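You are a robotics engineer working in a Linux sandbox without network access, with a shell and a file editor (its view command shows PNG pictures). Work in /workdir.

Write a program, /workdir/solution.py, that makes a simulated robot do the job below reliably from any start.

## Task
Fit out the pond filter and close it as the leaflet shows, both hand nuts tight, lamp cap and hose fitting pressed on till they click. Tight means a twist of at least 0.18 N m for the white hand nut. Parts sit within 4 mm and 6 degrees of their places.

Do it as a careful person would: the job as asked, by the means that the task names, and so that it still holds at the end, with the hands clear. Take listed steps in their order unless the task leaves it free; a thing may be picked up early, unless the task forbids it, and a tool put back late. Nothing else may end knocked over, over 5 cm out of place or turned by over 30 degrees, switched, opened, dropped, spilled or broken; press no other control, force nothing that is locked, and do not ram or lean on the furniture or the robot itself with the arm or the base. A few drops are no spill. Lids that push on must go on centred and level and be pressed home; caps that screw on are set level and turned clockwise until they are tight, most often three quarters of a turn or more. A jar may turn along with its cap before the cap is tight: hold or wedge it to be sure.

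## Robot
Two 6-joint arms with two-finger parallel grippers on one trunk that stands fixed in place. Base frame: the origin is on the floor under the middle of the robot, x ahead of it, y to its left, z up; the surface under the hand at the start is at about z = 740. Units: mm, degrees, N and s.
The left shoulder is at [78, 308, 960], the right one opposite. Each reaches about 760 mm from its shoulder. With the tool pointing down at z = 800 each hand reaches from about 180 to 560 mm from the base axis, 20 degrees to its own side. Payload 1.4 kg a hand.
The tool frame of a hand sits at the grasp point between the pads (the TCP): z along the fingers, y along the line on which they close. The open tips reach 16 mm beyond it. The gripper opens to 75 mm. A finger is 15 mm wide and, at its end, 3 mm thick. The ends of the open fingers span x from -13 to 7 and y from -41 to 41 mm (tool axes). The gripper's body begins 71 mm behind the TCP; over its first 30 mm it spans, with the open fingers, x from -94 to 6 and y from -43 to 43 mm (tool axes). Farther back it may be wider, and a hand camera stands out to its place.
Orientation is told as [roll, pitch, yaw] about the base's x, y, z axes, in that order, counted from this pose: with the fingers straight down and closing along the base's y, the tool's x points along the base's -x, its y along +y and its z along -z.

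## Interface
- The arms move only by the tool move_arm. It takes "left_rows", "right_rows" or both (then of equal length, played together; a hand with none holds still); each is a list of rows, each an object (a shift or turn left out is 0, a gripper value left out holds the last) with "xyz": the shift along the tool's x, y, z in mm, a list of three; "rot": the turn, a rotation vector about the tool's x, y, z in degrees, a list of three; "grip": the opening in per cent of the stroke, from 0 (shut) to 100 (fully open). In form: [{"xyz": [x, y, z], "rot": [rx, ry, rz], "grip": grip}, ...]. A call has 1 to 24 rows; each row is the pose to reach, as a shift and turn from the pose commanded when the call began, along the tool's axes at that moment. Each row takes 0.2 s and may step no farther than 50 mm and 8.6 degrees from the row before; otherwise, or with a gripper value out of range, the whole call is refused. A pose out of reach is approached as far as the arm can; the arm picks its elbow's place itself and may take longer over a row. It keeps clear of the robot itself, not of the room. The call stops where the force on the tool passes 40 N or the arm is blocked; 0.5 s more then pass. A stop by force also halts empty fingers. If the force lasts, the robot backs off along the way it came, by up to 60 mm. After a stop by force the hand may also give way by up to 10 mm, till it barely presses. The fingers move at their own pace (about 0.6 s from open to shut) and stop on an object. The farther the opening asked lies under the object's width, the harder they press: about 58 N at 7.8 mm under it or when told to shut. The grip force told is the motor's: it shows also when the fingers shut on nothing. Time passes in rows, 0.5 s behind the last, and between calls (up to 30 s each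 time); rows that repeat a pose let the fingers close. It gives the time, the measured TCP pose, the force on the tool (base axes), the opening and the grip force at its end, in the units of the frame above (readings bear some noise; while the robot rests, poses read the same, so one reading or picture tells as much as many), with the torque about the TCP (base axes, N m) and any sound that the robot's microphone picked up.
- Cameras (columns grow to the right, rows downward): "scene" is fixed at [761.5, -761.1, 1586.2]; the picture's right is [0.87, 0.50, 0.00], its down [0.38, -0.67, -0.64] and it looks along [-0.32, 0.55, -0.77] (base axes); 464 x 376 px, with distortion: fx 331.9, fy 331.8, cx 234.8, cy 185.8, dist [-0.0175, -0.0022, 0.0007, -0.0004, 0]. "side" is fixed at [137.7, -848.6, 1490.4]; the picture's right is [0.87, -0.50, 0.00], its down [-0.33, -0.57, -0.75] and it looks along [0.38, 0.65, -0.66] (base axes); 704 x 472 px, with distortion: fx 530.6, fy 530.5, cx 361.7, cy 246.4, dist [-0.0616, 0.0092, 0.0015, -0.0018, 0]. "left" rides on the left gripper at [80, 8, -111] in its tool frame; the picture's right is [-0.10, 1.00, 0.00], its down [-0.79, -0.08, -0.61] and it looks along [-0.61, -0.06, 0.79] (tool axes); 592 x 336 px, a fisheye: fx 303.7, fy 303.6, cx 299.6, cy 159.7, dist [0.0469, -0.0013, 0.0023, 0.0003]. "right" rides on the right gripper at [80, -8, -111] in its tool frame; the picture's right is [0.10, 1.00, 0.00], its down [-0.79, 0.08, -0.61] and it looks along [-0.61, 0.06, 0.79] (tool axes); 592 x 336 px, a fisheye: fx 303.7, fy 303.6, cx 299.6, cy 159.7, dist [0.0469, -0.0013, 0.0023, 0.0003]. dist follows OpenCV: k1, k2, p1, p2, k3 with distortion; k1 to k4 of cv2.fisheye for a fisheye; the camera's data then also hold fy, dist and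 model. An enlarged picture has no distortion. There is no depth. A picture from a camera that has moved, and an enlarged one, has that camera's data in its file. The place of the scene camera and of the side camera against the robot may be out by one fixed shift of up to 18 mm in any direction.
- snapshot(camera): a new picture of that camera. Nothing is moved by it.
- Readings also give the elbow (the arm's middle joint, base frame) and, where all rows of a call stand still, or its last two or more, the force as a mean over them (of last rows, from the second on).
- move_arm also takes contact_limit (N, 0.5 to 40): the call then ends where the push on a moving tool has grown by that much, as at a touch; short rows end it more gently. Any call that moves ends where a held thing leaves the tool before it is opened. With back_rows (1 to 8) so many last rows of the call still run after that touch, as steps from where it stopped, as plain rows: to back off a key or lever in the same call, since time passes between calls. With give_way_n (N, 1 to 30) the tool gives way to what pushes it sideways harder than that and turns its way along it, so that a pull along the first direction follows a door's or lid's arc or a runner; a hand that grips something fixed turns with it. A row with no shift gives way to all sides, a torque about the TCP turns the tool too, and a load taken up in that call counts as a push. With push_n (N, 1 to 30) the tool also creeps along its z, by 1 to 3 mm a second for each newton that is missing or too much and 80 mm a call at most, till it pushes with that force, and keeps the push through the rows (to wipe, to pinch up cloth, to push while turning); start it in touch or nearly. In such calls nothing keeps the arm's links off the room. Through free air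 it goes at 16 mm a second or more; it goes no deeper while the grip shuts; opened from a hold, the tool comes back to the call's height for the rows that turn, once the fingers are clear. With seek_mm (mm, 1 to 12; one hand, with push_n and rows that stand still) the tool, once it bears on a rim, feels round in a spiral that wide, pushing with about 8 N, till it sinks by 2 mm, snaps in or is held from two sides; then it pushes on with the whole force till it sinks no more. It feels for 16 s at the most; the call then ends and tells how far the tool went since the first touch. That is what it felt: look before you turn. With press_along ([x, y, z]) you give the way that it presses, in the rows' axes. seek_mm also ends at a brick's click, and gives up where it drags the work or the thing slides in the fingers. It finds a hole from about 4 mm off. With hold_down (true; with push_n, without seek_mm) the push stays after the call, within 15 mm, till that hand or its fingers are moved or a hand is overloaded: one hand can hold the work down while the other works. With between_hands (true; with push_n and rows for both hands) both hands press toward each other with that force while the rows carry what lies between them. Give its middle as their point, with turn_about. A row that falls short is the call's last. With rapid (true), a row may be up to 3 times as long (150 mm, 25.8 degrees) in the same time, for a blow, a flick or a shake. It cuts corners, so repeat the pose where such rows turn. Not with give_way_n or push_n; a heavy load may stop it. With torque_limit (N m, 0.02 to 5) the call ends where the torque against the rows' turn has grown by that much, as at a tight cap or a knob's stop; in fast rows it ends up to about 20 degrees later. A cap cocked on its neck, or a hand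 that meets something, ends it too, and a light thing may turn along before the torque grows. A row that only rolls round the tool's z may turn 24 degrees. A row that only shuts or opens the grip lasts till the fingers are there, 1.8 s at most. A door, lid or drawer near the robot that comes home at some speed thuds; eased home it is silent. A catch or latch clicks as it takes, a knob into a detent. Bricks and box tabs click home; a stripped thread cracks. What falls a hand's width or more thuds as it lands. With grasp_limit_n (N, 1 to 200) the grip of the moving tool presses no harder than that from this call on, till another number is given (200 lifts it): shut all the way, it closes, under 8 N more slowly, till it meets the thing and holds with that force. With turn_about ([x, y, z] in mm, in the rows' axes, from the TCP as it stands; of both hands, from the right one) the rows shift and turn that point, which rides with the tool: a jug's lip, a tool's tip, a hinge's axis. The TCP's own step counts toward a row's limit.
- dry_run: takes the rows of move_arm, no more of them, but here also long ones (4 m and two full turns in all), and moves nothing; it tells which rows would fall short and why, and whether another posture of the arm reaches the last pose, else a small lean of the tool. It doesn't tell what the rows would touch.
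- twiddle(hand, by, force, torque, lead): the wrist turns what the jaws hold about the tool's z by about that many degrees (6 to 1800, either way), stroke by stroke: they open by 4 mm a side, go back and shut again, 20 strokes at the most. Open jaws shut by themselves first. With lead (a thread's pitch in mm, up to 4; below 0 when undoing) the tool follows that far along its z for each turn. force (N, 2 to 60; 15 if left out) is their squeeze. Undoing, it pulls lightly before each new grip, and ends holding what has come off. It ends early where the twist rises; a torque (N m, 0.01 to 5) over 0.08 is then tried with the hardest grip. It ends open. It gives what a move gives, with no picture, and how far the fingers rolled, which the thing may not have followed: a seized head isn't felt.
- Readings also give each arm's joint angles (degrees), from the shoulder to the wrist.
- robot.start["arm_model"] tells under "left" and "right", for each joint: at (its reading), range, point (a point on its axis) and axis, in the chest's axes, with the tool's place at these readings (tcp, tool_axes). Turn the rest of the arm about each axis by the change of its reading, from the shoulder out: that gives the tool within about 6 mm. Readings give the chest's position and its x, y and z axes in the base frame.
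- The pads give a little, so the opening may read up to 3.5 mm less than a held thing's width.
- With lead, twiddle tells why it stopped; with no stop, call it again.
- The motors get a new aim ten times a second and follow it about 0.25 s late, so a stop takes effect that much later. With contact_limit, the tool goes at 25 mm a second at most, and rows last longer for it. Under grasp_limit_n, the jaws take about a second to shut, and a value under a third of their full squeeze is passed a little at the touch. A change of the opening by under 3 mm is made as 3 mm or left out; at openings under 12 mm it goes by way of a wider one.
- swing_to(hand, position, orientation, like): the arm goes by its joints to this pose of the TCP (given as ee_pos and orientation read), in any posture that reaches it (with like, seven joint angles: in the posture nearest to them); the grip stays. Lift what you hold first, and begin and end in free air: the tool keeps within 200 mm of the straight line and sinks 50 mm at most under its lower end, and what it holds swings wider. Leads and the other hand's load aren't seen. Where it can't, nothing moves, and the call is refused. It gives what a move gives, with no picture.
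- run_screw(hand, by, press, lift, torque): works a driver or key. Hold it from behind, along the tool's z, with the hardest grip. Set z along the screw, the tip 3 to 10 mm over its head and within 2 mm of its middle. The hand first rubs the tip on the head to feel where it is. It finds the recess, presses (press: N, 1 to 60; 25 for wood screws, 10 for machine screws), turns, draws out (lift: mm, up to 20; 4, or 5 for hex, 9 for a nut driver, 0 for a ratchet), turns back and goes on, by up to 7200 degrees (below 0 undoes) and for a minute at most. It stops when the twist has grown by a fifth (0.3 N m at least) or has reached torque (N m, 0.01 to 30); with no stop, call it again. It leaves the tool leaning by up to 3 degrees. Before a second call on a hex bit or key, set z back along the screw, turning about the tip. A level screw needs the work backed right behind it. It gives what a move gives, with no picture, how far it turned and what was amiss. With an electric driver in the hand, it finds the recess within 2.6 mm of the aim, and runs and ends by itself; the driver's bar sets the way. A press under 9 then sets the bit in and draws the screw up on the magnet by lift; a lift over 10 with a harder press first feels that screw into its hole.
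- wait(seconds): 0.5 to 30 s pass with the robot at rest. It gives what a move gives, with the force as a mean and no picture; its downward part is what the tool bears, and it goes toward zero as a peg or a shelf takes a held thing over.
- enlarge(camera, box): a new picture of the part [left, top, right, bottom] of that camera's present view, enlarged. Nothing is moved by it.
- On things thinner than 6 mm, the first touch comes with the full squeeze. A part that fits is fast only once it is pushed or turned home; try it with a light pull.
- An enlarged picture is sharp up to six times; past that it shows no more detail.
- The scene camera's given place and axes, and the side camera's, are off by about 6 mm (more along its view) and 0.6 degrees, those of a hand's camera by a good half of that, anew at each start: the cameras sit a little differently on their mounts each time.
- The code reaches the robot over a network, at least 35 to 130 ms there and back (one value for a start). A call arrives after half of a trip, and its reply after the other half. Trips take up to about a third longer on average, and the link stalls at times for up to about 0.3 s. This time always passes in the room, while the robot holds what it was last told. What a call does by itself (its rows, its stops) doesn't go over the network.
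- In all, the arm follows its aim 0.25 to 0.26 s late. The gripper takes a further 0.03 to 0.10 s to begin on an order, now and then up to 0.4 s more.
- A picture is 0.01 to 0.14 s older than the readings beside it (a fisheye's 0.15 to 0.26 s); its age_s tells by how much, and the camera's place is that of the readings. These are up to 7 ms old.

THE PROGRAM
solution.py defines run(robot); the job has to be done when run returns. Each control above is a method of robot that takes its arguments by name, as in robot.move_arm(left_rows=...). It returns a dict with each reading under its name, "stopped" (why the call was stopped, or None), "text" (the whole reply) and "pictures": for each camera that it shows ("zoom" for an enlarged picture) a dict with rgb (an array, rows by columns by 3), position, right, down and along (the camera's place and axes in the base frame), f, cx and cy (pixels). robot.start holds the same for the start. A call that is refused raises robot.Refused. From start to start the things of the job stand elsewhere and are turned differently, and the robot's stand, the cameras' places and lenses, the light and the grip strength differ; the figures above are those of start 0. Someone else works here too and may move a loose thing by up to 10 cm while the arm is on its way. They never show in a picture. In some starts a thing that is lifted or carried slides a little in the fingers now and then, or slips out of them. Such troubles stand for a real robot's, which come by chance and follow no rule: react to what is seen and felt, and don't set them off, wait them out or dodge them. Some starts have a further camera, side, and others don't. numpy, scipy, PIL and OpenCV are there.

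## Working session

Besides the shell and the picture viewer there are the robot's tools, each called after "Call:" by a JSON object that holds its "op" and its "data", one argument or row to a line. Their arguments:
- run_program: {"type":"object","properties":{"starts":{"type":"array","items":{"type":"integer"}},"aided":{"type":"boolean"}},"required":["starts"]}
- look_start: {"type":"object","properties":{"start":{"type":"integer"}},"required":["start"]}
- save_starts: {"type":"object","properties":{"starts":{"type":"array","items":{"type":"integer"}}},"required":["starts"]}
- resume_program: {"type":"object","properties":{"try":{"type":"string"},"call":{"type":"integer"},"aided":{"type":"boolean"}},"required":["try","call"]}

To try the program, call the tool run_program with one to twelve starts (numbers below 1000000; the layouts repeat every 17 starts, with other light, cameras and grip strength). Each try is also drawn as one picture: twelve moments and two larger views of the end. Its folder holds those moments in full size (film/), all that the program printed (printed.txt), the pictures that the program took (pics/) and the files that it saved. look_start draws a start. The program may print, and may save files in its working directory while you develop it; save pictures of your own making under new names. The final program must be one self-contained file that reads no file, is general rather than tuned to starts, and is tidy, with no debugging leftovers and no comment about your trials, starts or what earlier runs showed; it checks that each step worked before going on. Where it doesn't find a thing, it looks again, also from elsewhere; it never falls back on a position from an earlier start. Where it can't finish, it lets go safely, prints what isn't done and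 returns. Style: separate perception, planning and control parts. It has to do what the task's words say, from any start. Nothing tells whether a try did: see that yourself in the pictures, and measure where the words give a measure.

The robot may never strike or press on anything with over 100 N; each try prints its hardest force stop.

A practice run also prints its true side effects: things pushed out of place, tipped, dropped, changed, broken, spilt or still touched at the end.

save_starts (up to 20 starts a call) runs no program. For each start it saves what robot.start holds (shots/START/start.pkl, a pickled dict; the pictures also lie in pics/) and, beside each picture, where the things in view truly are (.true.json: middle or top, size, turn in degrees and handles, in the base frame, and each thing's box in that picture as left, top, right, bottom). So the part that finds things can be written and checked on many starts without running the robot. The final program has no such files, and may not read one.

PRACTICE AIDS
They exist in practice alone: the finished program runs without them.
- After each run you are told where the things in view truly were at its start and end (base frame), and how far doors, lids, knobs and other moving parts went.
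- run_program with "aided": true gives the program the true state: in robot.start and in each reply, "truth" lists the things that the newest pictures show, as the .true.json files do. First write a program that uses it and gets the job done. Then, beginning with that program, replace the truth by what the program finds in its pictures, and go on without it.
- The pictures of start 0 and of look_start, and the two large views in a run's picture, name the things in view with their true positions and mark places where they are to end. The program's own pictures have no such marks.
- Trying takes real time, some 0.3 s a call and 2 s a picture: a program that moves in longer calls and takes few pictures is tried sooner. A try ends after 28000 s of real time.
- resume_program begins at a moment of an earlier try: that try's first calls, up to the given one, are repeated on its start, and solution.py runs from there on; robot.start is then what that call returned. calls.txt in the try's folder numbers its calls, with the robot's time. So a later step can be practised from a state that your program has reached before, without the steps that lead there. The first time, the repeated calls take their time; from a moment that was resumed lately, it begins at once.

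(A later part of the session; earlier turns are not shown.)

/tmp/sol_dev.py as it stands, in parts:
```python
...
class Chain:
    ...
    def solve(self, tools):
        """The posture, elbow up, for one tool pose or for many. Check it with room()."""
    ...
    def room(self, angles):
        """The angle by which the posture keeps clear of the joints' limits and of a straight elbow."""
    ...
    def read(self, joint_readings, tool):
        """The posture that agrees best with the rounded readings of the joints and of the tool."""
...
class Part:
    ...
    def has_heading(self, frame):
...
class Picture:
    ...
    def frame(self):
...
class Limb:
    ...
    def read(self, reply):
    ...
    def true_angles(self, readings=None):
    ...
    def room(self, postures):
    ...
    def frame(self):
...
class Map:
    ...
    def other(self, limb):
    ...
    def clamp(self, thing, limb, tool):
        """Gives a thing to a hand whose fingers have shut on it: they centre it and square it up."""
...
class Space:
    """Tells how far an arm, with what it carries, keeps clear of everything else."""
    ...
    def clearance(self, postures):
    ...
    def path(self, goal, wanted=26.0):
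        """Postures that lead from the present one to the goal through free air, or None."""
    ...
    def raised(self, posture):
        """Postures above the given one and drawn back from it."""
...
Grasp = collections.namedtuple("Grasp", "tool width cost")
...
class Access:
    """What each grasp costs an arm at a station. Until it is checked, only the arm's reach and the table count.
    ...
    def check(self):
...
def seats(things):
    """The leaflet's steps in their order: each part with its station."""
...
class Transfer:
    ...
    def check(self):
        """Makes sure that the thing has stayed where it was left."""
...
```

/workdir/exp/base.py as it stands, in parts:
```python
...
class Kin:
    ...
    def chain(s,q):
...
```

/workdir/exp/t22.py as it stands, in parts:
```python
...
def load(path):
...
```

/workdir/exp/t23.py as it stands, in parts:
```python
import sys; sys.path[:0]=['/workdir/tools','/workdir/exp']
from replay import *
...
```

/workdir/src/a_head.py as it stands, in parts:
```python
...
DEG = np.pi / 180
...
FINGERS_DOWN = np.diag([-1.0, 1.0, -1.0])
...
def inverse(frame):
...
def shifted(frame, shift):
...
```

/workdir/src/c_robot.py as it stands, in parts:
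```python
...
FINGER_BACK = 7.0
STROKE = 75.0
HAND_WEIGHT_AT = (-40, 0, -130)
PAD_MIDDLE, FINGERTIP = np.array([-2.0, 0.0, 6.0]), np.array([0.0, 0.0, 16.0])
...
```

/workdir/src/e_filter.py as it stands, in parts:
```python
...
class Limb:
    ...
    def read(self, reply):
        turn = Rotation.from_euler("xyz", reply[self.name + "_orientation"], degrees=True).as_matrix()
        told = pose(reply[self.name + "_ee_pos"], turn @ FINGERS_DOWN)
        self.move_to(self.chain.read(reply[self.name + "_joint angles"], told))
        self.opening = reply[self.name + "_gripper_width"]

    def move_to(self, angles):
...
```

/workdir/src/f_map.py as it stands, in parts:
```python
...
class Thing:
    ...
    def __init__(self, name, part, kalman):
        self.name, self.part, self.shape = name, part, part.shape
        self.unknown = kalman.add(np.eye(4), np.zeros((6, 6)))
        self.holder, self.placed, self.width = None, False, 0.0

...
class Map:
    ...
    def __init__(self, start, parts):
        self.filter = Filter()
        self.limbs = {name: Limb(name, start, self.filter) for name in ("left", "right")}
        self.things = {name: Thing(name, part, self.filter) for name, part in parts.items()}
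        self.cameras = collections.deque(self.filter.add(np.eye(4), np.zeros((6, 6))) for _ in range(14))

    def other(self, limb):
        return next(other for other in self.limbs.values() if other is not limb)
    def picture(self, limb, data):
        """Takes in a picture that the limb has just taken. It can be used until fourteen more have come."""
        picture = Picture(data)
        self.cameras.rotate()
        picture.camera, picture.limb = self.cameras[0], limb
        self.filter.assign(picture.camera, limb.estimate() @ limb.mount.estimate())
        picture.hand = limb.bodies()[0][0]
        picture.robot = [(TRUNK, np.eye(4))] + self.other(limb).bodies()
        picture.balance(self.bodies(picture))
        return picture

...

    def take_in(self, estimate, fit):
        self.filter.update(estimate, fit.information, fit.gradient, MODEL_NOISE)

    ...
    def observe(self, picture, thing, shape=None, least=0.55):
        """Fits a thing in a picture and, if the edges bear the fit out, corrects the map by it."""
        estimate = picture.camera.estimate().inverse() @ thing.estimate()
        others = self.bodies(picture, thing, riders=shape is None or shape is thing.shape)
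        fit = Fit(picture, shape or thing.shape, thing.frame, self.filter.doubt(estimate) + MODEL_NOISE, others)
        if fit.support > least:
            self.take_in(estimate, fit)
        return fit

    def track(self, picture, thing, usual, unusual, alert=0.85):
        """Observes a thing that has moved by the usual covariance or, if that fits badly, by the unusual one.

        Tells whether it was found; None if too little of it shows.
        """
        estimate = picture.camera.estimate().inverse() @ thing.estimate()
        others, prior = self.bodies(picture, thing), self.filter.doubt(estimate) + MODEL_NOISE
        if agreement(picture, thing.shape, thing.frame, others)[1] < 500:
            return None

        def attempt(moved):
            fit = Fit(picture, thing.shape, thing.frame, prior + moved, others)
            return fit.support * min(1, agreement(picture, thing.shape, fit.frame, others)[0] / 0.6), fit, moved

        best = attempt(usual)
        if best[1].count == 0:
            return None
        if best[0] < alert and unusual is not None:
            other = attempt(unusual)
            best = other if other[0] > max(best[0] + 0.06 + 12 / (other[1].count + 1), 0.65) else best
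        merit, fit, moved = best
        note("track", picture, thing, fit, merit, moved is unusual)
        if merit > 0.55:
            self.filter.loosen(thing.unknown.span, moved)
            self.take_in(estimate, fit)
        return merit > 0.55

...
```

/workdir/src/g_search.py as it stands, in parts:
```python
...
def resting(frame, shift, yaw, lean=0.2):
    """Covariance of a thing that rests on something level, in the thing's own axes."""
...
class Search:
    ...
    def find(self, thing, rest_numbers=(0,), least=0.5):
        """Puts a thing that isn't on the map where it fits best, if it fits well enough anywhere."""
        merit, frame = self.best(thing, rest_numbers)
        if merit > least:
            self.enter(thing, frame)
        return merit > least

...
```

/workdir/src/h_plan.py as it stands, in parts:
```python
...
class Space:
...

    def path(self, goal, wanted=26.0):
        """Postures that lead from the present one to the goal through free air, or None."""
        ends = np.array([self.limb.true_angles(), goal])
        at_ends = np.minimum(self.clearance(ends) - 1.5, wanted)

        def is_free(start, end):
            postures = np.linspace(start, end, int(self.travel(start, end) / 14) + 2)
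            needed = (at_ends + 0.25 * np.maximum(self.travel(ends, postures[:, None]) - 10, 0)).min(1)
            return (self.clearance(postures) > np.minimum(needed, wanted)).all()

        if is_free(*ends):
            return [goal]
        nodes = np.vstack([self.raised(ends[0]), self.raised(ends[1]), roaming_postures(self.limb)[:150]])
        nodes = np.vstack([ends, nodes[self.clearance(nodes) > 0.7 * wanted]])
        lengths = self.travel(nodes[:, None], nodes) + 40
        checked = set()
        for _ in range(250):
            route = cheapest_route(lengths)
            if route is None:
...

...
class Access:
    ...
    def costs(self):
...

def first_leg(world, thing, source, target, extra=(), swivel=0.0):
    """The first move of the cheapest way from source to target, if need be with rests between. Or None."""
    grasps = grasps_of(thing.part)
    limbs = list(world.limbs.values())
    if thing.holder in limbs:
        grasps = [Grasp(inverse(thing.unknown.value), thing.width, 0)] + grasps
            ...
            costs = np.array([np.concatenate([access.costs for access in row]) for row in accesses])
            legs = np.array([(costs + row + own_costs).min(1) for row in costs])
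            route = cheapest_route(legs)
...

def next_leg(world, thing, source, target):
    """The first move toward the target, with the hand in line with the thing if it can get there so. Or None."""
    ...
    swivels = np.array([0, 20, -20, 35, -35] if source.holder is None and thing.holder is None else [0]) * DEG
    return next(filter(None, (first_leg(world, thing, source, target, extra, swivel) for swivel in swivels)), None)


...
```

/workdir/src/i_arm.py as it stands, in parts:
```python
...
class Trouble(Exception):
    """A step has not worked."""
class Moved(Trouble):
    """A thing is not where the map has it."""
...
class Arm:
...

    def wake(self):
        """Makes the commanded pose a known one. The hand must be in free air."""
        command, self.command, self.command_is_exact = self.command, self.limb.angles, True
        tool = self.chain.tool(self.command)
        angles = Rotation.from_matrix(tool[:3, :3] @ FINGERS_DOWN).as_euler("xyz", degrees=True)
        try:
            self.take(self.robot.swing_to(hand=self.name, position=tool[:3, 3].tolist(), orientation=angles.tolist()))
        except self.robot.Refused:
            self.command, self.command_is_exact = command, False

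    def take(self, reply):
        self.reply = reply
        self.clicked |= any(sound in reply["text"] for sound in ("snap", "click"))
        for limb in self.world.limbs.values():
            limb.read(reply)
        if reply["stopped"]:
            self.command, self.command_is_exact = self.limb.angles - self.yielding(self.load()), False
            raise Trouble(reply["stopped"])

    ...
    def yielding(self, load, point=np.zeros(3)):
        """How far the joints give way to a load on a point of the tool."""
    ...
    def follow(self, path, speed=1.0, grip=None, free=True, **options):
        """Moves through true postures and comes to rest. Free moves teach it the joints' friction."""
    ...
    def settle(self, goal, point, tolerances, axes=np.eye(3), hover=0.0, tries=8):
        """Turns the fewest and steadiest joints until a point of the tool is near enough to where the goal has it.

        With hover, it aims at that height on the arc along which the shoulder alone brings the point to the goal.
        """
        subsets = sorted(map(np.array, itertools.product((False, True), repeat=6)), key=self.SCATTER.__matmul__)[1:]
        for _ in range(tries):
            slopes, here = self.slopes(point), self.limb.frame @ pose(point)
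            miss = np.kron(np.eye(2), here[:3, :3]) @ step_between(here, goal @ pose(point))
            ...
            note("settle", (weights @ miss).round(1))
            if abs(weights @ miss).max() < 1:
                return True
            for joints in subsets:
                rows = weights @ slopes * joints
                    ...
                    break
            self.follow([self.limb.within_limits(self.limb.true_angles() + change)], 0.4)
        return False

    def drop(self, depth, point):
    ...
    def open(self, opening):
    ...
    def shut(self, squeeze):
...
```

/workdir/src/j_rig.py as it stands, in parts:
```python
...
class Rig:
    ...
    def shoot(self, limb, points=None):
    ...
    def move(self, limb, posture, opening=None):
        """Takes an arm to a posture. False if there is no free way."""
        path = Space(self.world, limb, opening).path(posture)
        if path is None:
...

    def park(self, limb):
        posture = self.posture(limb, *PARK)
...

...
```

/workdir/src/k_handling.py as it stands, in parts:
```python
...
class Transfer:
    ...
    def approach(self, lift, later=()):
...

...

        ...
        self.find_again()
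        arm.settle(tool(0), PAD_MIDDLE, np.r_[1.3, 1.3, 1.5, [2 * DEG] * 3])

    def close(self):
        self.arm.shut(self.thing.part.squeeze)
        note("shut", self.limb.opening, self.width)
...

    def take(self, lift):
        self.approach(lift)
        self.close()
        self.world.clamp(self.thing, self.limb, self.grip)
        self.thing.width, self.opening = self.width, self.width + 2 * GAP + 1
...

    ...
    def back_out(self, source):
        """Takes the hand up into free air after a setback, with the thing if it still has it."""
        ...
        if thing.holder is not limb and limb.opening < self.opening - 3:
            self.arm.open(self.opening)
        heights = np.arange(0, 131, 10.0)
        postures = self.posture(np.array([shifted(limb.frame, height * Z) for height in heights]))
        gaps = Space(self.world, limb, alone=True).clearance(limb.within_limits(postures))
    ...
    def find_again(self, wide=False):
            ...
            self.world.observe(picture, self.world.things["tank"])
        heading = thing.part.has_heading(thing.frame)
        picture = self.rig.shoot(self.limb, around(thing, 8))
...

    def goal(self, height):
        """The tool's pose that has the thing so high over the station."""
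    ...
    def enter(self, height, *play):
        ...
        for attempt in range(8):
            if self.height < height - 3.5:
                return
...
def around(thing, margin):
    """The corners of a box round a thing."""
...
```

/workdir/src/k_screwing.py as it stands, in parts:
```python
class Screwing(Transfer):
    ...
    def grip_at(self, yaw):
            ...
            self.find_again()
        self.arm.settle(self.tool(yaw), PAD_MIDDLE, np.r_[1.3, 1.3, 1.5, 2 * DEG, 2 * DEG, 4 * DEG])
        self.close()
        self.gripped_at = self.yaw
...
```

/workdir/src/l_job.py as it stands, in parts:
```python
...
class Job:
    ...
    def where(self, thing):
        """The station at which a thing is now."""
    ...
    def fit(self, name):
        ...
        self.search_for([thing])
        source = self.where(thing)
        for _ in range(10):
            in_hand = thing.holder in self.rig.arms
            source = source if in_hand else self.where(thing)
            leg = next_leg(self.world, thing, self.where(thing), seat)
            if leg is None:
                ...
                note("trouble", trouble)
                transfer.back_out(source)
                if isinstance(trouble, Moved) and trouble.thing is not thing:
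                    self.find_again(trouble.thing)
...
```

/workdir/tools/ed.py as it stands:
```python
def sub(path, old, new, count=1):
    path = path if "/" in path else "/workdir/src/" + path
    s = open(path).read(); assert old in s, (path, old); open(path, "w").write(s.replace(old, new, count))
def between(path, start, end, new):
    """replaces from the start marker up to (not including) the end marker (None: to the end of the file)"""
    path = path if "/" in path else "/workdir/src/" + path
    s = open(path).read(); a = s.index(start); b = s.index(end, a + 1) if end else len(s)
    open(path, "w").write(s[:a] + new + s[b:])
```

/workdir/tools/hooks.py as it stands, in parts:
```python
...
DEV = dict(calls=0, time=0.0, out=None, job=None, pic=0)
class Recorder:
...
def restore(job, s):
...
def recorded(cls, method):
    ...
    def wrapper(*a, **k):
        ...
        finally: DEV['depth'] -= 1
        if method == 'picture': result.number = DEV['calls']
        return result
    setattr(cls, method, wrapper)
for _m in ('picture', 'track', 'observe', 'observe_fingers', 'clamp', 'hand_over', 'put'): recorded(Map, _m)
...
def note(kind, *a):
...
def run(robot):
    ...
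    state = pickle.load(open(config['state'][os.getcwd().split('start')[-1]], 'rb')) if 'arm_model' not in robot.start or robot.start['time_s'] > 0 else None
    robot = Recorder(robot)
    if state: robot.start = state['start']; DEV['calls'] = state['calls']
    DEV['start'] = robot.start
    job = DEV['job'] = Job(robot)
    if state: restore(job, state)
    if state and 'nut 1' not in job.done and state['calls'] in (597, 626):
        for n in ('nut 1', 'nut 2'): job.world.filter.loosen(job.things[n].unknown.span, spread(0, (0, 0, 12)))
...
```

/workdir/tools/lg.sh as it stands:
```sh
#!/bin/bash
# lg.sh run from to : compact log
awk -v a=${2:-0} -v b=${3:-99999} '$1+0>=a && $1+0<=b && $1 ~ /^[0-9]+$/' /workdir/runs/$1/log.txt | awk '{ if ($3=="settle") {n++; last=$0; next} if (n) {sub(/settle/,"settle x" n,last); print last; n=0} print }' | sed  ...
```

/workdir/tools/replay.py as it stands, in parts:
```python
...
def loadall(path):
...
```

```bash
cd /workdir; f(){ tools/lg.sh $1 $2 $3 170 | grep -v "track . \(tank\|lid\)" | cut -c1-170 | grep -v "^ *File\|^if\|\^\^\|~~"; }; f 029_start20 20 36 | head -12; f 029_start21 422 436 | head -12; f 029_start18 1092 1121 | head -30;  f 029_start19 1303 1315 | head
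```

```text
 24 43 == BEGIN yellow divider cpu 29
 24 43 leg ([('left', ([436., 102., 747.]), 7)], (5.4)) 0.0
 27 75 track l yellow divider sup 0.96 mer 0.89 n 192 [-0.3 0. 1.2] [0.1 1.5 0.2]
 29 77 track l yellow divider sup 0.78 mer 0.55 n 198 [-0.1 -0.3 0.2] [-0.1 0.4 0.1]
 29 77 trouble the yellow divider is not where it was
 35 90 review ['brush 1'] [(0.87), (0.05)] [(0.85), (0.12), (0.17), (0.23)] [[ 1. 0.2 -0. 213.3]
 422 710 track r green pad sup 0.98 mer 0.98 n 66 [-0.3 -0.1 0.2] [ 0.1 2.2 -0.9]
 422 710 left green pad [-1.9 -1.3 2.6] [-0.1 2.8 -0.9] sd [0.6 0.4 0.3] [0.2 0.3 0.4] grip 
 422 710 == BEGIN standpipe cpu 75
 422 710 leg ([('left', ([470., -59., 747.]), 30)], (9.5)) 0.0
 425 714 track l standpipe sup 0.78 mer 0.78 n 177 [ 0.5 -0. 0.7] [ 0.1 0.3 -0. ]
 427 716 track l standpipe sup 0.79 mer 0.79 n 169 [-1.3 -0.3 -1.2] [ 0.1 0.5 -0.1]
 427 716 settle x1 [ 0.5 -0.7 -0.3 -0.1 0. -0. ]
 429 719 trouble the standpipe is not where it was
 435 733 review ['hose fitting'] [(0.14)] [(0.29), (0.33), (0.33), (0.35), (0.76), (0.73), (0.61), (0.5)] [[ 1. 0. 0. 591.9]
1095 2135 settle x2 [-0.2 0.9 -0.5 0.4 0. 0. ]
1096 2135 track r lamp sup 0.82 mer 0.82 n 53 [-0.1 0.4 0.4] [ 0.2 0.1 -0. ]
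1097 2135 track l lamp sup 0.82 mer 0.82 n 56 [ 0.2 -0.7 -0.6] [-0.1 -0. 0. ]
1097 2135 inspect lamp [ 0.3 1.5 19.1] [ 0.3 -0.1 -0. ] sd [0.2 0.3 0.2] [0.2 0.1 0.7] grip [ 0. 0.1 -1. -0. 0.9 0. ]
1099 2139 settle x3 [-0.7 0.2 0.5 0.5 0.1 0. ]
1100 2141 dropped 11 4.62
1102 2144 press 4.0 [ 0.5 -0. 5.6 -70. 110. 60. ] [ 484.8 -107.6 879.4]
1103 2145 seated 1.05
1104 2145 track r lamp sup 0.81 mer 0.81 n 42 [-0.1 0.3 0.3] [ 0.1 0. -0. ]
1105 2145 track l lamp sup 0.80 mer 0.80 n 29 [-0.4 1.7 -0.3] [1. 0.3 0. ]
1105 2145 inspect lamp [0.9 0.5 2.2] [ 0.4 -0.8 -0.1] sd [0.3 0.5 0.2] [0.2 0.2 0.7] grip [ 0.2 0.1 -1. 0. -0.3 0. ]
1109 2152 track r lamp sup 1.00 mer 1.00 n 50 [-0.1 0. 1.1] [0. 0. 0.]
1110 2152 track l lamp sup 1.00 mer 1.00 n 49 [ 0.4 0.6 -1.2] [ 1.4 -0. -0. ]
1110 2152 left lamp [1.4 0.2 2.4] [ 0.1 -2.2 -0.1] sd [0.6 0.9 0.4] [0.3 0.3 1.3] grip 
1110 2152 == BEGIN hose fitting cpu 134
1110 2152 leg ([('left', ([433., 34., 853.]), 82), ('left', ([464., 71., 848.]), 7)], (20.2)) 0.0
1116 2169 track l hose fitting sup 0.05 mer 0.01 n 379 [ 0. -0.1 -0.4] [-0. -0. -0.]
1116 2169 trouble the hose fitting is not where it was
1120 2179 review [] [(0.13)] [(0.72), (0.21), (0.25), (0.34), (0.32), (0.19)] [[ 0.2 0.5 -0.8 320.7]
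1303 2393 track r lamp sup 1.00 mer 1.00 n 46 [-0.9 -1. -0.5] [-1.6 1.6 0. ]
1303 2393 left lamp [ 1.1 -0.9 2.5] [-0.4 -2.1 0.1] sd [0.8 0.7 0.4] [0.3 0.3 1.3] grip 
1303 2393 == BEGIN hose fitting cpu 137
1303 2393 leg ([('left', ([252., -96., 761.]), 3), ('right', ([472., -76., 850.]), 67), ('right', ([511., -62., 845.]), 7)], (27.0)) 0.0
1309 2414 track l hose fitting sup 0.06 mer 0.01 n 241 [-3.2 -5.2 -2.5] [ 0.4 0.1 -0.9]
1309 2414 trouble the hose fitting is not where it was
1314 2426 review [] [] [(0.89), (0.38), (0.65), (0.3), (0.27), (0.25)] [[ -0.2 -0.6 0.7 373. ]
```

```bash
cd /workdir; p(){ ls runs/$1/pics/*$2_zoom.png | head -1; }; ls runs/029_start21/pics | grep -c zoom.png; python tools/mont.py view/m.png 3 0.7 runs/029_start20/ov/0027.jpg runs/029_start20/ov/0029.jpg runs/029_start21/ov/0427.jpg runs/029_start21/ov/0429.jpg runs/029_start18/ov/1116.jpg runs/029_start19/ov/1309.jpg 2>&1 | tail -1; ls runs/029_start21/ov | tail -3;  ls runs/029_start21/pics | sort -n | tail -12 | tr '\n' ' '
```

```text
136

0422.jpg
0425.jpg
0427.jpg
470_zoom.json 470_zoom.png 471_zoom.json 471_zoom.png 473_zoom.json 473_zoom.png 475_zoom.json 475_zoom.png 478_zoom.json 478_zoom.png 482_zoom.json 482_zoom.png 
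```

```bash
cd /workdir; python - <<'E'
import sys; sys.path.insert(0,'/workdir/tools')
from ed import *
sub('/workdir/tools/hooks.py',"        if method == 'picture': result.number = DEV['calls']\n","        if method == 'picture':\n            result.number = DEV['calls']; os.makedirs('ov', exist_ok=True); cv2.imwrite('ov/%04d.jpg' % result.number, np.clip(result.rgb[::-1, ::-1, ::-1], 0, 255).astype(np.uint8))\n")
E
python tools/mont.py view/m.png 3 0.7 runs/029_start20/ov/0027.jpg runs/029_start20/ov/0029.jpg runs/029_start21/ov/0427.jpg runs/029_start21/pics/475_zoom.png runs/029_start18/ov/1116.jpg runs/029_start19/ov/1309.jpg
```

```text
(no output)
```

View /workdir/view/m.png

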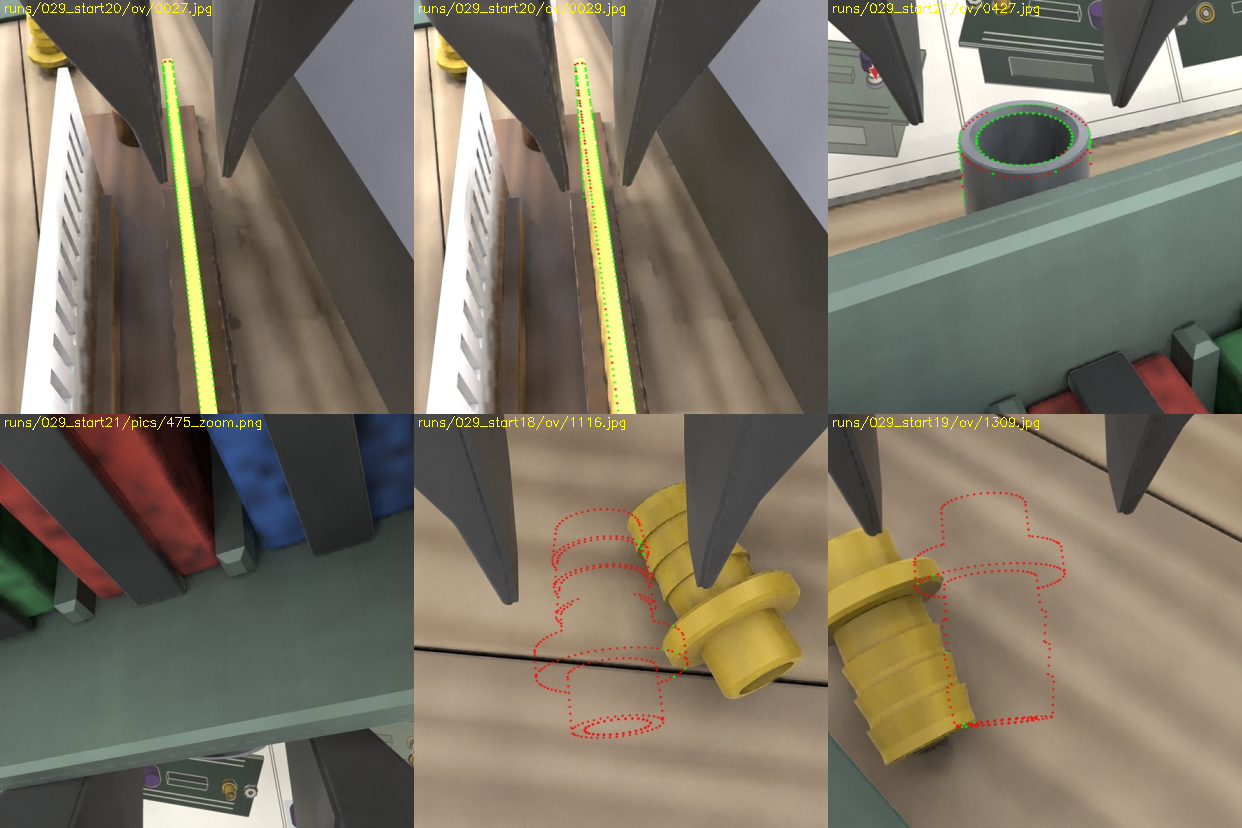

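```bash
cd /workdir; f(){ tools/lg.sh $1 $2 $3 170 | grep -v "track . \(tank\|lid\)" | cut -c1-150 | grep -v "^ *File\|^if\|\^\^\|~~"; }; f 029_start18 575 675 | grep "leg\|inspect\|dropped\|trouble\|seated\|shut" | head -30; echo; f 029_start18 1003 1034 | head -24; echo; f 029_start19 738 752 | head -12;  f 029_start19 1030 1042 | head; echo; f 029_start22 955 975 | head -12
```

```text
 578 954 inspect nut 1 [-1. 1.6 13.6] [ 0.6 -0.4 0.5] sd [0.3 0.2 0.2] [0.2 0.2 0.4] grip [-1.7 0.1 0.3 0.3 -0. 0. ]
 581 961 dropped 7.0 7.07
 585 965 inspect nut 1 [-0.8 0.8 15.3] [ 0.4 -0.2 -0.2] sd [0.3 0.2 0.2] [0.2 0.2 0.3] grip [-1.8 0.1 0.4 0.3 0. 0.1]
 586 968 dropped 7.0 3.83
 589 970 inspect nut 1 [-0.5 0.8 14.7] [ 0.3 -0.4 -0.3] sd [0.3 0.2 0.2] [0.2 0.2 0.3] grip [-1.9 0.1 0.4 0.3 0.2 0.1]
 595 981 dropped 7.0 7.15
 601 988 inspect nut 1 [ 0.5 2.7 11.3] [ 1.2 -0.6 0.4] sd [0.3 0.2 0.2] [0.2 0.2 0.3] grip [-1.8 0.1 0.3 0.3 -0.1 0.2]
 610 1003 dropped 7.0 7.52
 619 1015 inspect nut 1 [ 2.6 -0.4 12.5] [-0.1 -0.3 -0.3] sd [0.3 0.2 0.2] [0.2 0.2 0.3] grip [-1.5 0. -0.5 0.3 -0.3 0.2]
 623 1023 dropped 7.0 8.86
 627 1026 inspect nut 1 [ 0. 1.3 14.8] [ 0.1 -0.2 -0. ] sd [0.3 0.2 0.2] [0.2 0.2 0.3] grip [-1.7 0.1 -0. 0.3 0. 0.3]
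 636 1042 dropped 7.0 8.3
 640 1045 inspect nut 1 [ 0.7 0.2 10.7] [-0.8 -0.3 -2. ] sd [0.3 0.2 0.2] [0.2 0.2 0.3] grip [-1.8 0.1 0.2 0.3 0. 0.3]
 648 1060 dropped 7.0 8.45
 649 1062 trouble the nut 1 does not go in
 651 1065 leg ([('right', ([457., 119., 860.]), 30)], (7.3)) 0.0
 654 1068 inspect nut 1 [-1.9 2. 25.1] [0.5 0.2 0.1] sd [0.3 0.2 0.2] [0.2 0.2 0.3] grip [-0. -0. -0.1 -0. 0.1 -0. ]
 659 1074 inspect nut 1 [-0.2 0.8 15.6] [ 0.4 -0.3 0.7] sd [0.3 0.2 0.2] [0.2 0.2 0.3] grip [-0. -0. -0.1 -0. 0.2 -0. ]
 663 1082 dropped 7.0 6.69
 667 1086 inspect nut 1 [ 0.3 0.2 13. ] [ 0.3 -0.2 0.1] sd [0.3 0.2 0.2] [0.2 0.2 0.3] grip [-0.1 0. -0.2 -0. 0.2 0. ]
 670 1092 dropped 7.0 1.07
 673 1097 seated 0.78
 675 1097 inspect nut 1 [ 0.9 -0.1 1.1] [ 0.2 -0.3 0. ] sd [0.3 0.2 0.2] [0.2 0.2 0.3] grip [-0.1 0. -0.3 -0. 0.2 0. ]

1005 1983 track r nut 2 sup 0.98 mer 0.98 n 131 [0. 0.2 0.3] [ -0.1 0. -15.5]
1005 1983 settle x1 [-0.5 0.8 0.6 -0.1 -0. -0. ]
1006 1985 shut 28.2 30
1007 1988 reply stopped in row 9 (right hand): the torque grew by the amount asked; the commanded pose is now the measured one ['stopped in row 9 (rig
1007 1988 turned 18.69 2.77
1010 1991 track r nut 2 sup 0.89 mer 0.89 n 123 [ 0.4 -0. -0. ] [ 0. 0.1 10.7]
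1017 2007 settle x8 [-17.4 -7.7 3.1 -1. 3.4 -0.2]
1019 2011 shut 0.0 30
1019 2011 trouble the fingers missed the nut 2
1021 2014 leg right 90.0 7.5
1026 2023 track r nut 2 sup 0.86 mer 0.86 n 225 [ 0.2 0.9 -0.3] [-0. -0.2 0.2]
1028 2025 track r nut 2 sup 0.92 mer 0.92 n 226 [-0.4 -0.4 0.1] [0. 0. 0.1]
1028 2025 settle x1 [ 0.1 0.6 0.5 0.1 -0.2 0.1]
1030 2028 track r nut 2 sup 0.96 mer 0.96 n 209 [-0.1 0.3 -0.3] [ 0.1 0. -0. ]

 738 1344 twist 7.5 6.51 159.16
 739 1346 twist 9.0 8.12 144.61
 740 1348 twist 10.5 8.84 259.48
 741 1349 twist 12.0 10.13 289.91
 742 1350 twist 13.5 11.31 300.59
 743 1352 twist 15.0 12.88 341.39
 744 1353 twist 16.5 14.24 346.7
 745 1354 twist 18.0 15.94 327.67
 746 1356 twist 19.5 17.06 433.88
 747 1357 twist 21.0 18.83 377.5
 748 1358 twist 22.5 20.27 401.47
 749 1361 reply stopped in row 4 (right hand): the held thing left the tool; the commanded pose is now the measured one ['stopped in row 4 (right hand
1030 1984 track l nut 2 sup 0.97 mer 0.97 n 88 [-1. -0.4 -0.7] [ 0.1 -0.1 5. ]
1037 1996 settle x8 [-5.5 -0.2 -0.9 -0.2 0.6 -0. ]
1039 2000 shut 28.6 30
1040 2001 twist 1.5 0.13 296.75
1041 2003 reply stopped in row 4 (left hand): the held thing left the tool; the commanded pose is now the measured one ['stopped in row 4 (left hand):
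1041 2003 trouble stopped in row 4 (left hand): the held thing left the tool; the commanded pose is now the measured one
1042 2004 leg left 70.0 22.5

 958 1906 track r nut 2 sup 0.94 mer 0.94 n 126 [-0.1 0. 0.3] [-0.3 -0.1 4.2]
 958 1906 left nut 2 [ 0.8 -0.3 2.8] [ -0.2 -0.5 122.3] sd [0.4 0.4 0.5] [0.4 0.4 0.5] grip 
 958 1906 == BEGIN lamp cpu 125
 958 1906 leg ([('right', ([409., -42., 770.]), 7)], (8.3)) 0.0
 962 1911 track r lamp sup 0.98 mer 0.98 n 113 [-5.1 0. 0.7] [-0. -0. -0.1]
 964 1913 track r lamp sup 0.97 mer 0.97 n 119 [-0.8 0.6 1.3] [0.1 0.1 0. ]
 968 1920 settle x5 [-0.9 0. 0.5 0.1 0.3 0.1]
 970 1922 track r lamp sup 0.98 mer 0.98 n 125 [-0.7 0.7 0.1] [0.1 0.1 0. ]
 970 1922 settle x1 [-0.7 0.5 -0.3 -0. 0.2 -0.1]
 971 1923 shut 23.0 24
 972 1925 trouble there is no free way
 973 1928 leg ([('right', ([409., -42., 770.]), 7)], (8.0)) 0.0
```

```bash
cd /workdir; cat > exp/t27.py <<'E'
import sys; sys.path[:0]=['/workdir/tools','/workdir/exp']
from replay import *
run,a,b=sys.argv[1],int(sys.argv[2]),int(sys.argv[3]); R=loadall(f'runs/{run}/replies.pkl'); side=sys.argv[4]
np.set_printoptions(precision=2,suppress=True,linewidth=220)
for n in range(a,b):
    name,k,r=R[n]
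    if name=='enlarge': continue
    rows=k.get(side+'_rows',[{}]); print(n,name[:5],len(rows),np.r_[rows[-1].get('xyz',[]),rows[-1].get('rot',[])].round(1),'q',np.array(r[side+'_joint angles'])[[0,1,3,4,5,6]],'F',r.get(side+'_mean force',r[side+'_wrist_force']),r[side+'_wrist_torque'],r[side+'_gripper_width'],'STOP'*bool(r['stopped']))
E
python exp/t27.py 029_start18 1004 1021 right; tools/lg.sh 029_start19 715 738 120 | grep -v "track . \(tank\|lid\)" | cut -c1-90 | tail -14
```

```text
1004 move_ 17 [  3.9  -1.3  -0.6  -1.    1.2 -57.3] q [ 22.2  55.7  46.1  76.4  90.5 -25.9] F [-5.9, -2.1, -1.3] [0.04, -0.05, 0.05] 40.9 
1006 move_ 1 [0. 0. 0. 0. 0. 0.] q [ 22.2  55.8  45.8  76.4  90.4 -25.8] F [-1.64, -1.12, -0.27] [0.05, 0.07, -0.03] 28.2 
1007 move_ 24 [-6.3 -7.6 -8.3  1.6 -3.1 61.4] q [20.8 58.7 40.6 79.6 91.4 -8.5] F [5.7, 3.2, 2.2] [-0.25, 0.01, 0.01] 27.0 STOP
1008 move_ 2 [-35.2  -3.3 -11.9   1.7  -9.5  -0.1] q [21.  58.5 41.3 74.6 91.5 -8.6] F [5.7, 0.7, 0.9] [-0.02, 0.05, -0.06] 41.2 
1009 move_ 5 [-1.5  1.9 -1.1 -0.6 -0.9  3.4] q [20.8 53.9 45.3 71.  90.9 -6.3] F [-5.5, -2.4, -1.9] [-0.01, 0.09, 0.0] 41.2 
1011 move_ 7 [-4.1 -1.  -0.2  1.  -1.9 -1.1] q [21.  54.  47.4 67.3 91.8 -6.4] F [7.1, 2.9, 1.2] [-0.05, 0.07, -0.06] 41.2 
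1012 move_ 8 [ 1.2  0.7 -0.4 -0.9  0.1  0.1] q [20.9 54.  47.8 67.3 90.9 -6.4] F [6.4, 2.2, 0.3] [-0.05, 0.11, -0.06] 41.2 
1013 move_ 8 [ 1.1 -0.4  0.3  0.2  0.3 -0. ] q [20.9 54.  47.4 67.9 90.9 -6.4] F [6.5, 2.6, 1.2] [0.0, 0.07, -0.01] 41.2 
1014 move_ 8 [ 0.8 -0.1  0.3  0.6  0.4 -0.2] q [21.  54.2 47.  68.  91.8 -6.4] F [8.0, 2.9, 1.7] [-0.06, 0.09, -0.03] 41.2 
1015 move_ 8 [0.5 0.7 0.  0.2 0.2 1.4] q [21.  55.  46.7 68.7 91.8 -5.7] F [6.3, 2.6, 1.4] [-0.02, 0.08, -0.02] 41.2 
1016 move_ 8 [ 0.4  0.1  0.6  0.   0.2 -0.7] q [21.1 55.2 45.8 69.1 91.9 -5.8] F [4.3, 2.0, 0.9] [0.01, 0.06, -0.02] 41.2 
1017 move_ 8 [ 0.5  0.   0.2 -1.1 -0.1  0.3] q [20.9 55.3 46.8 68.6 91.  -5.8] F [9.4, 4.4, 2.6] [-0.01, 0.23, 0.0] 41.2 
1018 move_ 8 [ 0.6 -0.8  0.2  0.2  0.1  0. ] q [20.8 55.  47.4 68.5 91.  -5.8] F [-0.3, -0.2, -0.5] [0.0, 0.01, -0.04] 41.2 
1019 move_ 1 [0. 0. 0. 0. 0. 0.] q [20.8 55.  47.3 68.3 91.6 -6. ] F [2.14, 0.82, -0.74] [-0.07, 0.06, -0.01] 0.0 
1020 move_ 1 [-23.8  -2.8   4.9   1.2  -5.8  -0.2] q [20.8 54.8 47.6 62.2 92.3 -6.3] F [5.0, 1.0, 0.0] [-0.08, 0.05, -0.07] 40.9 
 715 1306 turned 56.67 1.75
 718 1311 track r nut 1 sup 0.99 mer 0.99 n 139 [ 0.1 -0. 0.1] [-0. -0. 8.6]
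 719 1313 settle x2 [ 0.7 0.6 -0.2 -0.2 -0. -0.6]
 720 1314 shut 29.0 30
 721 1318 reply stopped in row 12 (right hand): the torque grew by the amount asked; the c
 721 1318 turned 34.17 1.65
 724 1321 track r nut 1 sup 0.99 mer 0.99 n 118 [ 0.3 -0.1 -0.1] [ 0. 0.1 17.4]
 731 1334 settle x8 [-6.6 -3.3 -2.3 -0.1 1.2 -0.7]
 733 1337 shut 27.5 30
 734 1339 twist 1.5 1.46 84.7
 735 1340 twist 3.0 2.53 142.46
 736 1342 twist 4.5 3.97 134.42
 737 1343 twist 6.0 5.14 155.0
 738 1344 twist 7.5 6.51 159.16
```

```bash
cd /workdir; cat > exp/t28.py <<'E'
import sys; sys.path[:0]=['/workdir/tools','/workdir/exp']
from replay import *
from t22 import load
W=load('runs/029_start22/state_958.pkl'); R=loadall('runs/029_start22/replies.pkl'); th=W.things['lamp']; l=W.limbs['right']
for m in W.limbs.values(): m.read(R[971][2])
g=inverse(th.frame)@l.frame; W.clamp(th,l,g); th.width=24
for m in W.limbs.values(): m.read(R[973][2])
print('tool',l.frame[:3,3],np.degrees(l.true_angles()),'other',W.other(l).frame[:3,3])
st=seats(W.things)['lamp']; a=Access(W,l,th,st,[Grasp(inverse(th.unknown.value),24,0)],.2); a.check(); tw=th.part.twins[a.all_costs[0].argmin()]
goal=l.chain.solve(shifted(st.frame@tw,105*Z)@inverse(th.unknown.value)); sp=Space(W,l); print(np.degrees(goal),sp.clearance(np.array([l.true_angles(),goal])), l.room(goal)/DEG)
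for n,t in W.things.items():
    s2=Space(W,l,alone=True); s2.bodies=[(t.shape,t.frame)]; c=s2.clearance(np.array([l.true_angles(),goal]))
    if c.min()<30 and t is not th: print(n,c)
r=sp.raised(l.true_angles()); print(len(r),sp.clearance(r)); r=sp.raised(goal); print(len(r),sp.clearance(r)); print(sp.path(goal))
E
python exp/t28.py
```

```text
tool [ 219.12 -102.81  906.47] [50.89 15.05 16.28 66.31  0.17  0.52] other [ 269.21  379.3  1051.23]
[ 44.55  37.22 -35.21  88.08  -6.96 -89.77] [18.69 11.4 ] 3.9204244606941807
lid [40.  11.4]
rack [18.69 40.  ]
nut 2 [40.   25.88]
12 [ 40.    27.91 -16.04  40.    27.91  -4.41  40.    17.72  40.    27.85  40.    40.  ]
5 [27.13 40.   40.   40.   40.  ]
[array([0.89, 0.22, 0.1 , 1.39, 0.  , 0.01]), array([ 0.78,  0.54, -0.61,  1.54, -0.12, -1.57]), array([ 0.78,  0.65, -0.61,  1.54, -0.12, -1.57])]
```

```bash
cd /workdir; cat > /tmp/e.py <<'E'
import sys; sys.path.insert(0,'/workdir/tools')
from ed import *
between('i_arm.py','    def wake(','    def take(','''    def wake(self):
        """Makes the commanded pose a known one, if it isn't. The hand must touch nothing."""
        if self.command_is_exact:
            return
        tool = self.chain.tool(self.limb.angles)
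        angles = Rotation.from_matrix(tool[:3, :3] @ FINGERS_DOWN).as_euler("xyz", degrees=True)
        with contextlib.suppress(self.robot.Refused):
            reply = self.robot.swing_to(hand=self.name, position=tool[:3, 3].tolist(), orientation=angles.tolist(),
                                        like=self.limb.readings)
            self.command, self.command_is_exact = self.limb.angles, True
            self.take(reply)
        note("wake", self.command_is_exact, (self.limb.angles - self.command) / DEG)

''')
sub('i_arm.py','self.limb.angles - self.yielding(self.load()), False','self.limb.angles, False')
sub('e_filter.py','''        self.move_to(self.chain.read(reply[self.name + "_joint angles"], told))
        self.opening = reply[self.name + "_gripper_width"]
''','''        self.readings, self.opening = list(reply[self.name + "_joint angles"]), reply[self.name + "_gripper_width"]
        self.move_to(self.chain.read(self.readings, told))
''')
between('j_rig.py','        path = Space(self.world','    def park(','''        space, arm = Space(self.world, limb, opening), self.arms[limb]
        for clearance, speed in ((26, 1.0), (15, 0.6), (7, 0.35)):
            path = space.path(posture, clearance)
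            if path is not None:
                arm.wake()
                arm.follow(path, speed, opening)
                return True
        return False

''')
sub('h_plan.py','def path(self, goal, wanted=26.0):','def path(self, goal, wanted):')
sub('k_screwing.py','''        self.arm.open(self.opening)
''','''        self.arm.open(self.opening)
        self.arm.wake()
''')
# settle reports its miss
sub('i_arm.py','''brings the point to the goal.
''','''brings the point to the goal.
        Gives what is still missing, in tolerances.
''')
sub('i_arm.py','''        for _ in range(tries):
            slopes''','''        for left in range(tries, -1, -1):
            slopes''')
sub('i_arm.py','''            if abs(weights @ miss).max() < 1:
                return True
''','''            if abs(weights @ miss).max() < 1 or not left:
                return abs(weights @ miss).max()
''')
sub('i_arm.py','''change)], 0.4)
        return False
''','''change)], 0.4)
''')
sub('k_handling.py','''        arm.settle(tool(0), PAD_MIDDLE, np.r_[1.3, 1.3, 1.5, [2 * DEG] * 3])

''','''        self.centre_on(tool(0))

    def centre_on(self, tool, yaw_play=2 * DEG):
        if self.arm.settle(tool, PAD_MIDDLE, np.r_[1.3, 1.3, 1.5, 2 * DEG, 2 * DEG, yaw_play]) > 2.5:
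            raise Trouble(f"the fingers don't get to the {self.thing.name}")

''')
sub('k_screwing.py','self.arm.settle(self.tool(yaw), PAD_MIDDLE, np.r_[1.3, 1.3, 1.5, 2 * DEG, 2 * DEG, 4 * DEG])\n        self.close()','self.centre_on(self.tool(yaw), 4 * DEG)\n        self.close(HARDEST_GRIP)')
sub('k_handling.py','''    def close(self):
        self.arm.shut(self.thing.part.squeeze)''','''    def close(self, squeeze):
        self.arm.shut(squeeze)''')
sub('k_handling.py','        self.close()\n','        self.close(self.thing.part.squeeze)\n')
sub('c_robot.py','STROKE = 75.0','STROKE, HARDEST_GRIP = 75.0, 200')
# recently seen
sub('f_map.py','self.holder, self.placed, self.width = None, False, 0.0','self.holder, self.placed, self.width, self.seen_at = None, False, 0.0, -np.inf')
sub('f_map.py','''for _ in range(14))
''','''for _ in range(14))
        self.picture_count = 0
''')
sub('f_map.py','''        self.cameras.rotate()
''','''        self.cameras.rotate()
        self.picture_count += 1
''')
sub('f_map.py','''    def take_in(self, estimate, fit):
''','''    def take_in(self, thing, estimate, fit):
        thing.seen_at = self.picture_count
''')
sub('f_map.py','self.take_in(estimate, fit)','self.take_in(thing, estimate, fit)',2)
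sub('f_map.py','def track(self, picture, thing, usual, unusual, alert=0.85):','def track(self, picture, thing, usual, unusual, alert=0.85, least=0.55):')
sub('f_map.py','''        if merit > 0.55:''','''        if merit > least:''')
sub('f_map.py','return merit > 0.55','return bool(merit > least)')
between('k_handling.py','        heading = thing.part.has_heading','    def goal(','''        heading, fresh = thing.part.has_heading(thing.frame), self.world.picture_count - thing.seen_at < 6
        found = self.world.track(self.rig.shoot(self.limb, around(thing, 8)), thing, resting(thing.frame, 0.5, 0.3 * heading),
                                 resting(thing.frame, 6, 6 * heading), least=0.42 if fresh else 0.55)
        if found is False or not (found or fresh):
            raise Moved(thing)

''')
sub('k_handling.py','height - 3.5','height - 3',3)
# variety after setbacks
sub('h_plan.py','extra=(), swivel=0.0):','extra, swivel, fickleness):')
sub('h_plan.py','''with rests between. Or None."""''','''with rests between. Or None.

    Fickleness adds chance to the costs, so that a way that has failed is not tried again and again.
    """''')
sub('h_plan.py','''            legs = np.array(''','''            costs += np.random.default_rng(fickleness).uniform(0, 2 * fickleness, costs.shape)
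            legs = np.array(''')
sub('h_plan.py','def next_leg(world, thing, source, target):','def next_leg(world, thing, source, target, setbacks=0):')
sub('h_plan.py','''    return next(filter(None, (first_leg(world, thing, source, target, extra, swivel) for swivel in swivels)), None)''','''    legs = (first_leg(world, thing, source, target, extra, swivel, max(0, setbacks - 1)) for swivel in swivels)
    return next(filter(None, legs), None)''')
sub('l_job.py','''        source = self.where(thing)
        for _ in range(10):''','''        source, setbacks = self.where(thing), 0
        for _ in range(14):''')
sub('l_job.py','self.where(thing), seat)','self.where(thing), seat, setbacks)')
sub('l_job.py','''                transfer.back_out(source)
''','''                setbacks += 1
                transfer.back_out(source)
''')
sub('/workdir/tools/hooks.py',"    if state: restore(job, state)\n","    if state:\n        restore(job, state)\n        for l in job.world.limbs.values(): l.readings = list(first[l.name + '_joint angles']) if l.name + '_joint angles' in first else l.readings\n")
sub('/workdir/tools/hooks.py',"    robot = Recorder(robot)\n","    first = robot.start; robot = Recorder(robot)\n")
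E
python /tmp/e.py; tools/build.sh tools/hooks.py; ls runs/029_start{17,18,19,20,21,22}/state_* | sed 's/runs.029_//' | tr '\n' ' '; grep BEGIN runs/029_start{18,19}/log.txt | tail -22 | grep "nut\|lamp\|hose"
```

```text
start17/state_133.pkl start17/state_171.pkl start17/state_208.pkl start17/state_24.pkl start17/state_274.pkl start17/state_313.pkl start17/state_374.pkl start17/state_434.pkl start17/state_456.pkl start17/state_60.pkl start17/state_96.pkl start18/state_105.pkl start18/state_1067.pkl start18/state_1110.pkl start18/state_1123.pkl start18/state_142.pkl start18/state_181.pkl start18/state_217.pkl start18/state_24.pkl start18/state_257.pkl start18/state_298.pkl start18/state_360.pkl start18/state_407.pkl start18/state_468.pkl start18/state_513.pkl start18/state_547.pkl start18/state_65.pkl start18/state_837.pkl start19/state_106.pkl start19/state_1193.pkl start19/state_1303.pkl start19/state_1317.pkl start19/state_161.pkl start19/state_197.pkl start19/state_238.pkl start19/state_24.pkl start19/state_283.pkl start19/state_336.pkl start19/state_377.pkl start19/state_413.pkl start19/state_451.pkl start19/state_491.pkl start19/state_525.pkl start19/state_68.pkl start19/state_793.pkl start20/state_24.pkl start20/state_37.pkl start21/state_118.pkl start21/state_154.pkl start21/state_189.pkl start21/state_231.pkl start21/state_24.pkl start21/state_284.pkl start21/state_325.pkl start21/state_422.pkl start21/state_437.pkl start21/state_74.pkl start22/state_121.pkl start22/state_159.pkl start22/state_201.pkl start22/state_238.pkl start22/state_24.pkl start22/state_281.pkl start22/state_325.pkl start22/state_361.pkl start22/state_400.pkl start22/state_438.pkl start22/state_477.pkl start22/state_533.pkl start22/state_71.pkl start22/state_750.pkl start22/state_958.pkl start22/state_991.pkl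 runs/029_start18/log.txt: 547   900 == BEGIN nut 1 cpu 94
runs/029_start18/log.txt: 837  1523 == BEGIN nut 2 cpu 116
runs/029_start18/log.txt:1067  2085 == BEGIN lamp cpu 131
runs/029_start18/log.txt:1110  2152 == BEGIN hose fitting cpu 134
runs/029_start19/log.txt: 525   832 == BEGIN nut 1 cpu 93
runs/029_start19/log.txt: 793  1420 == BEGIN nut 2 cpu 112
runs/029_start19/log.txt:1193  2220 == BEGIN lamp cpu 131
runs/029_start19/log.txt:1303  2393 == BEGIN hose fitting cpu 137
```

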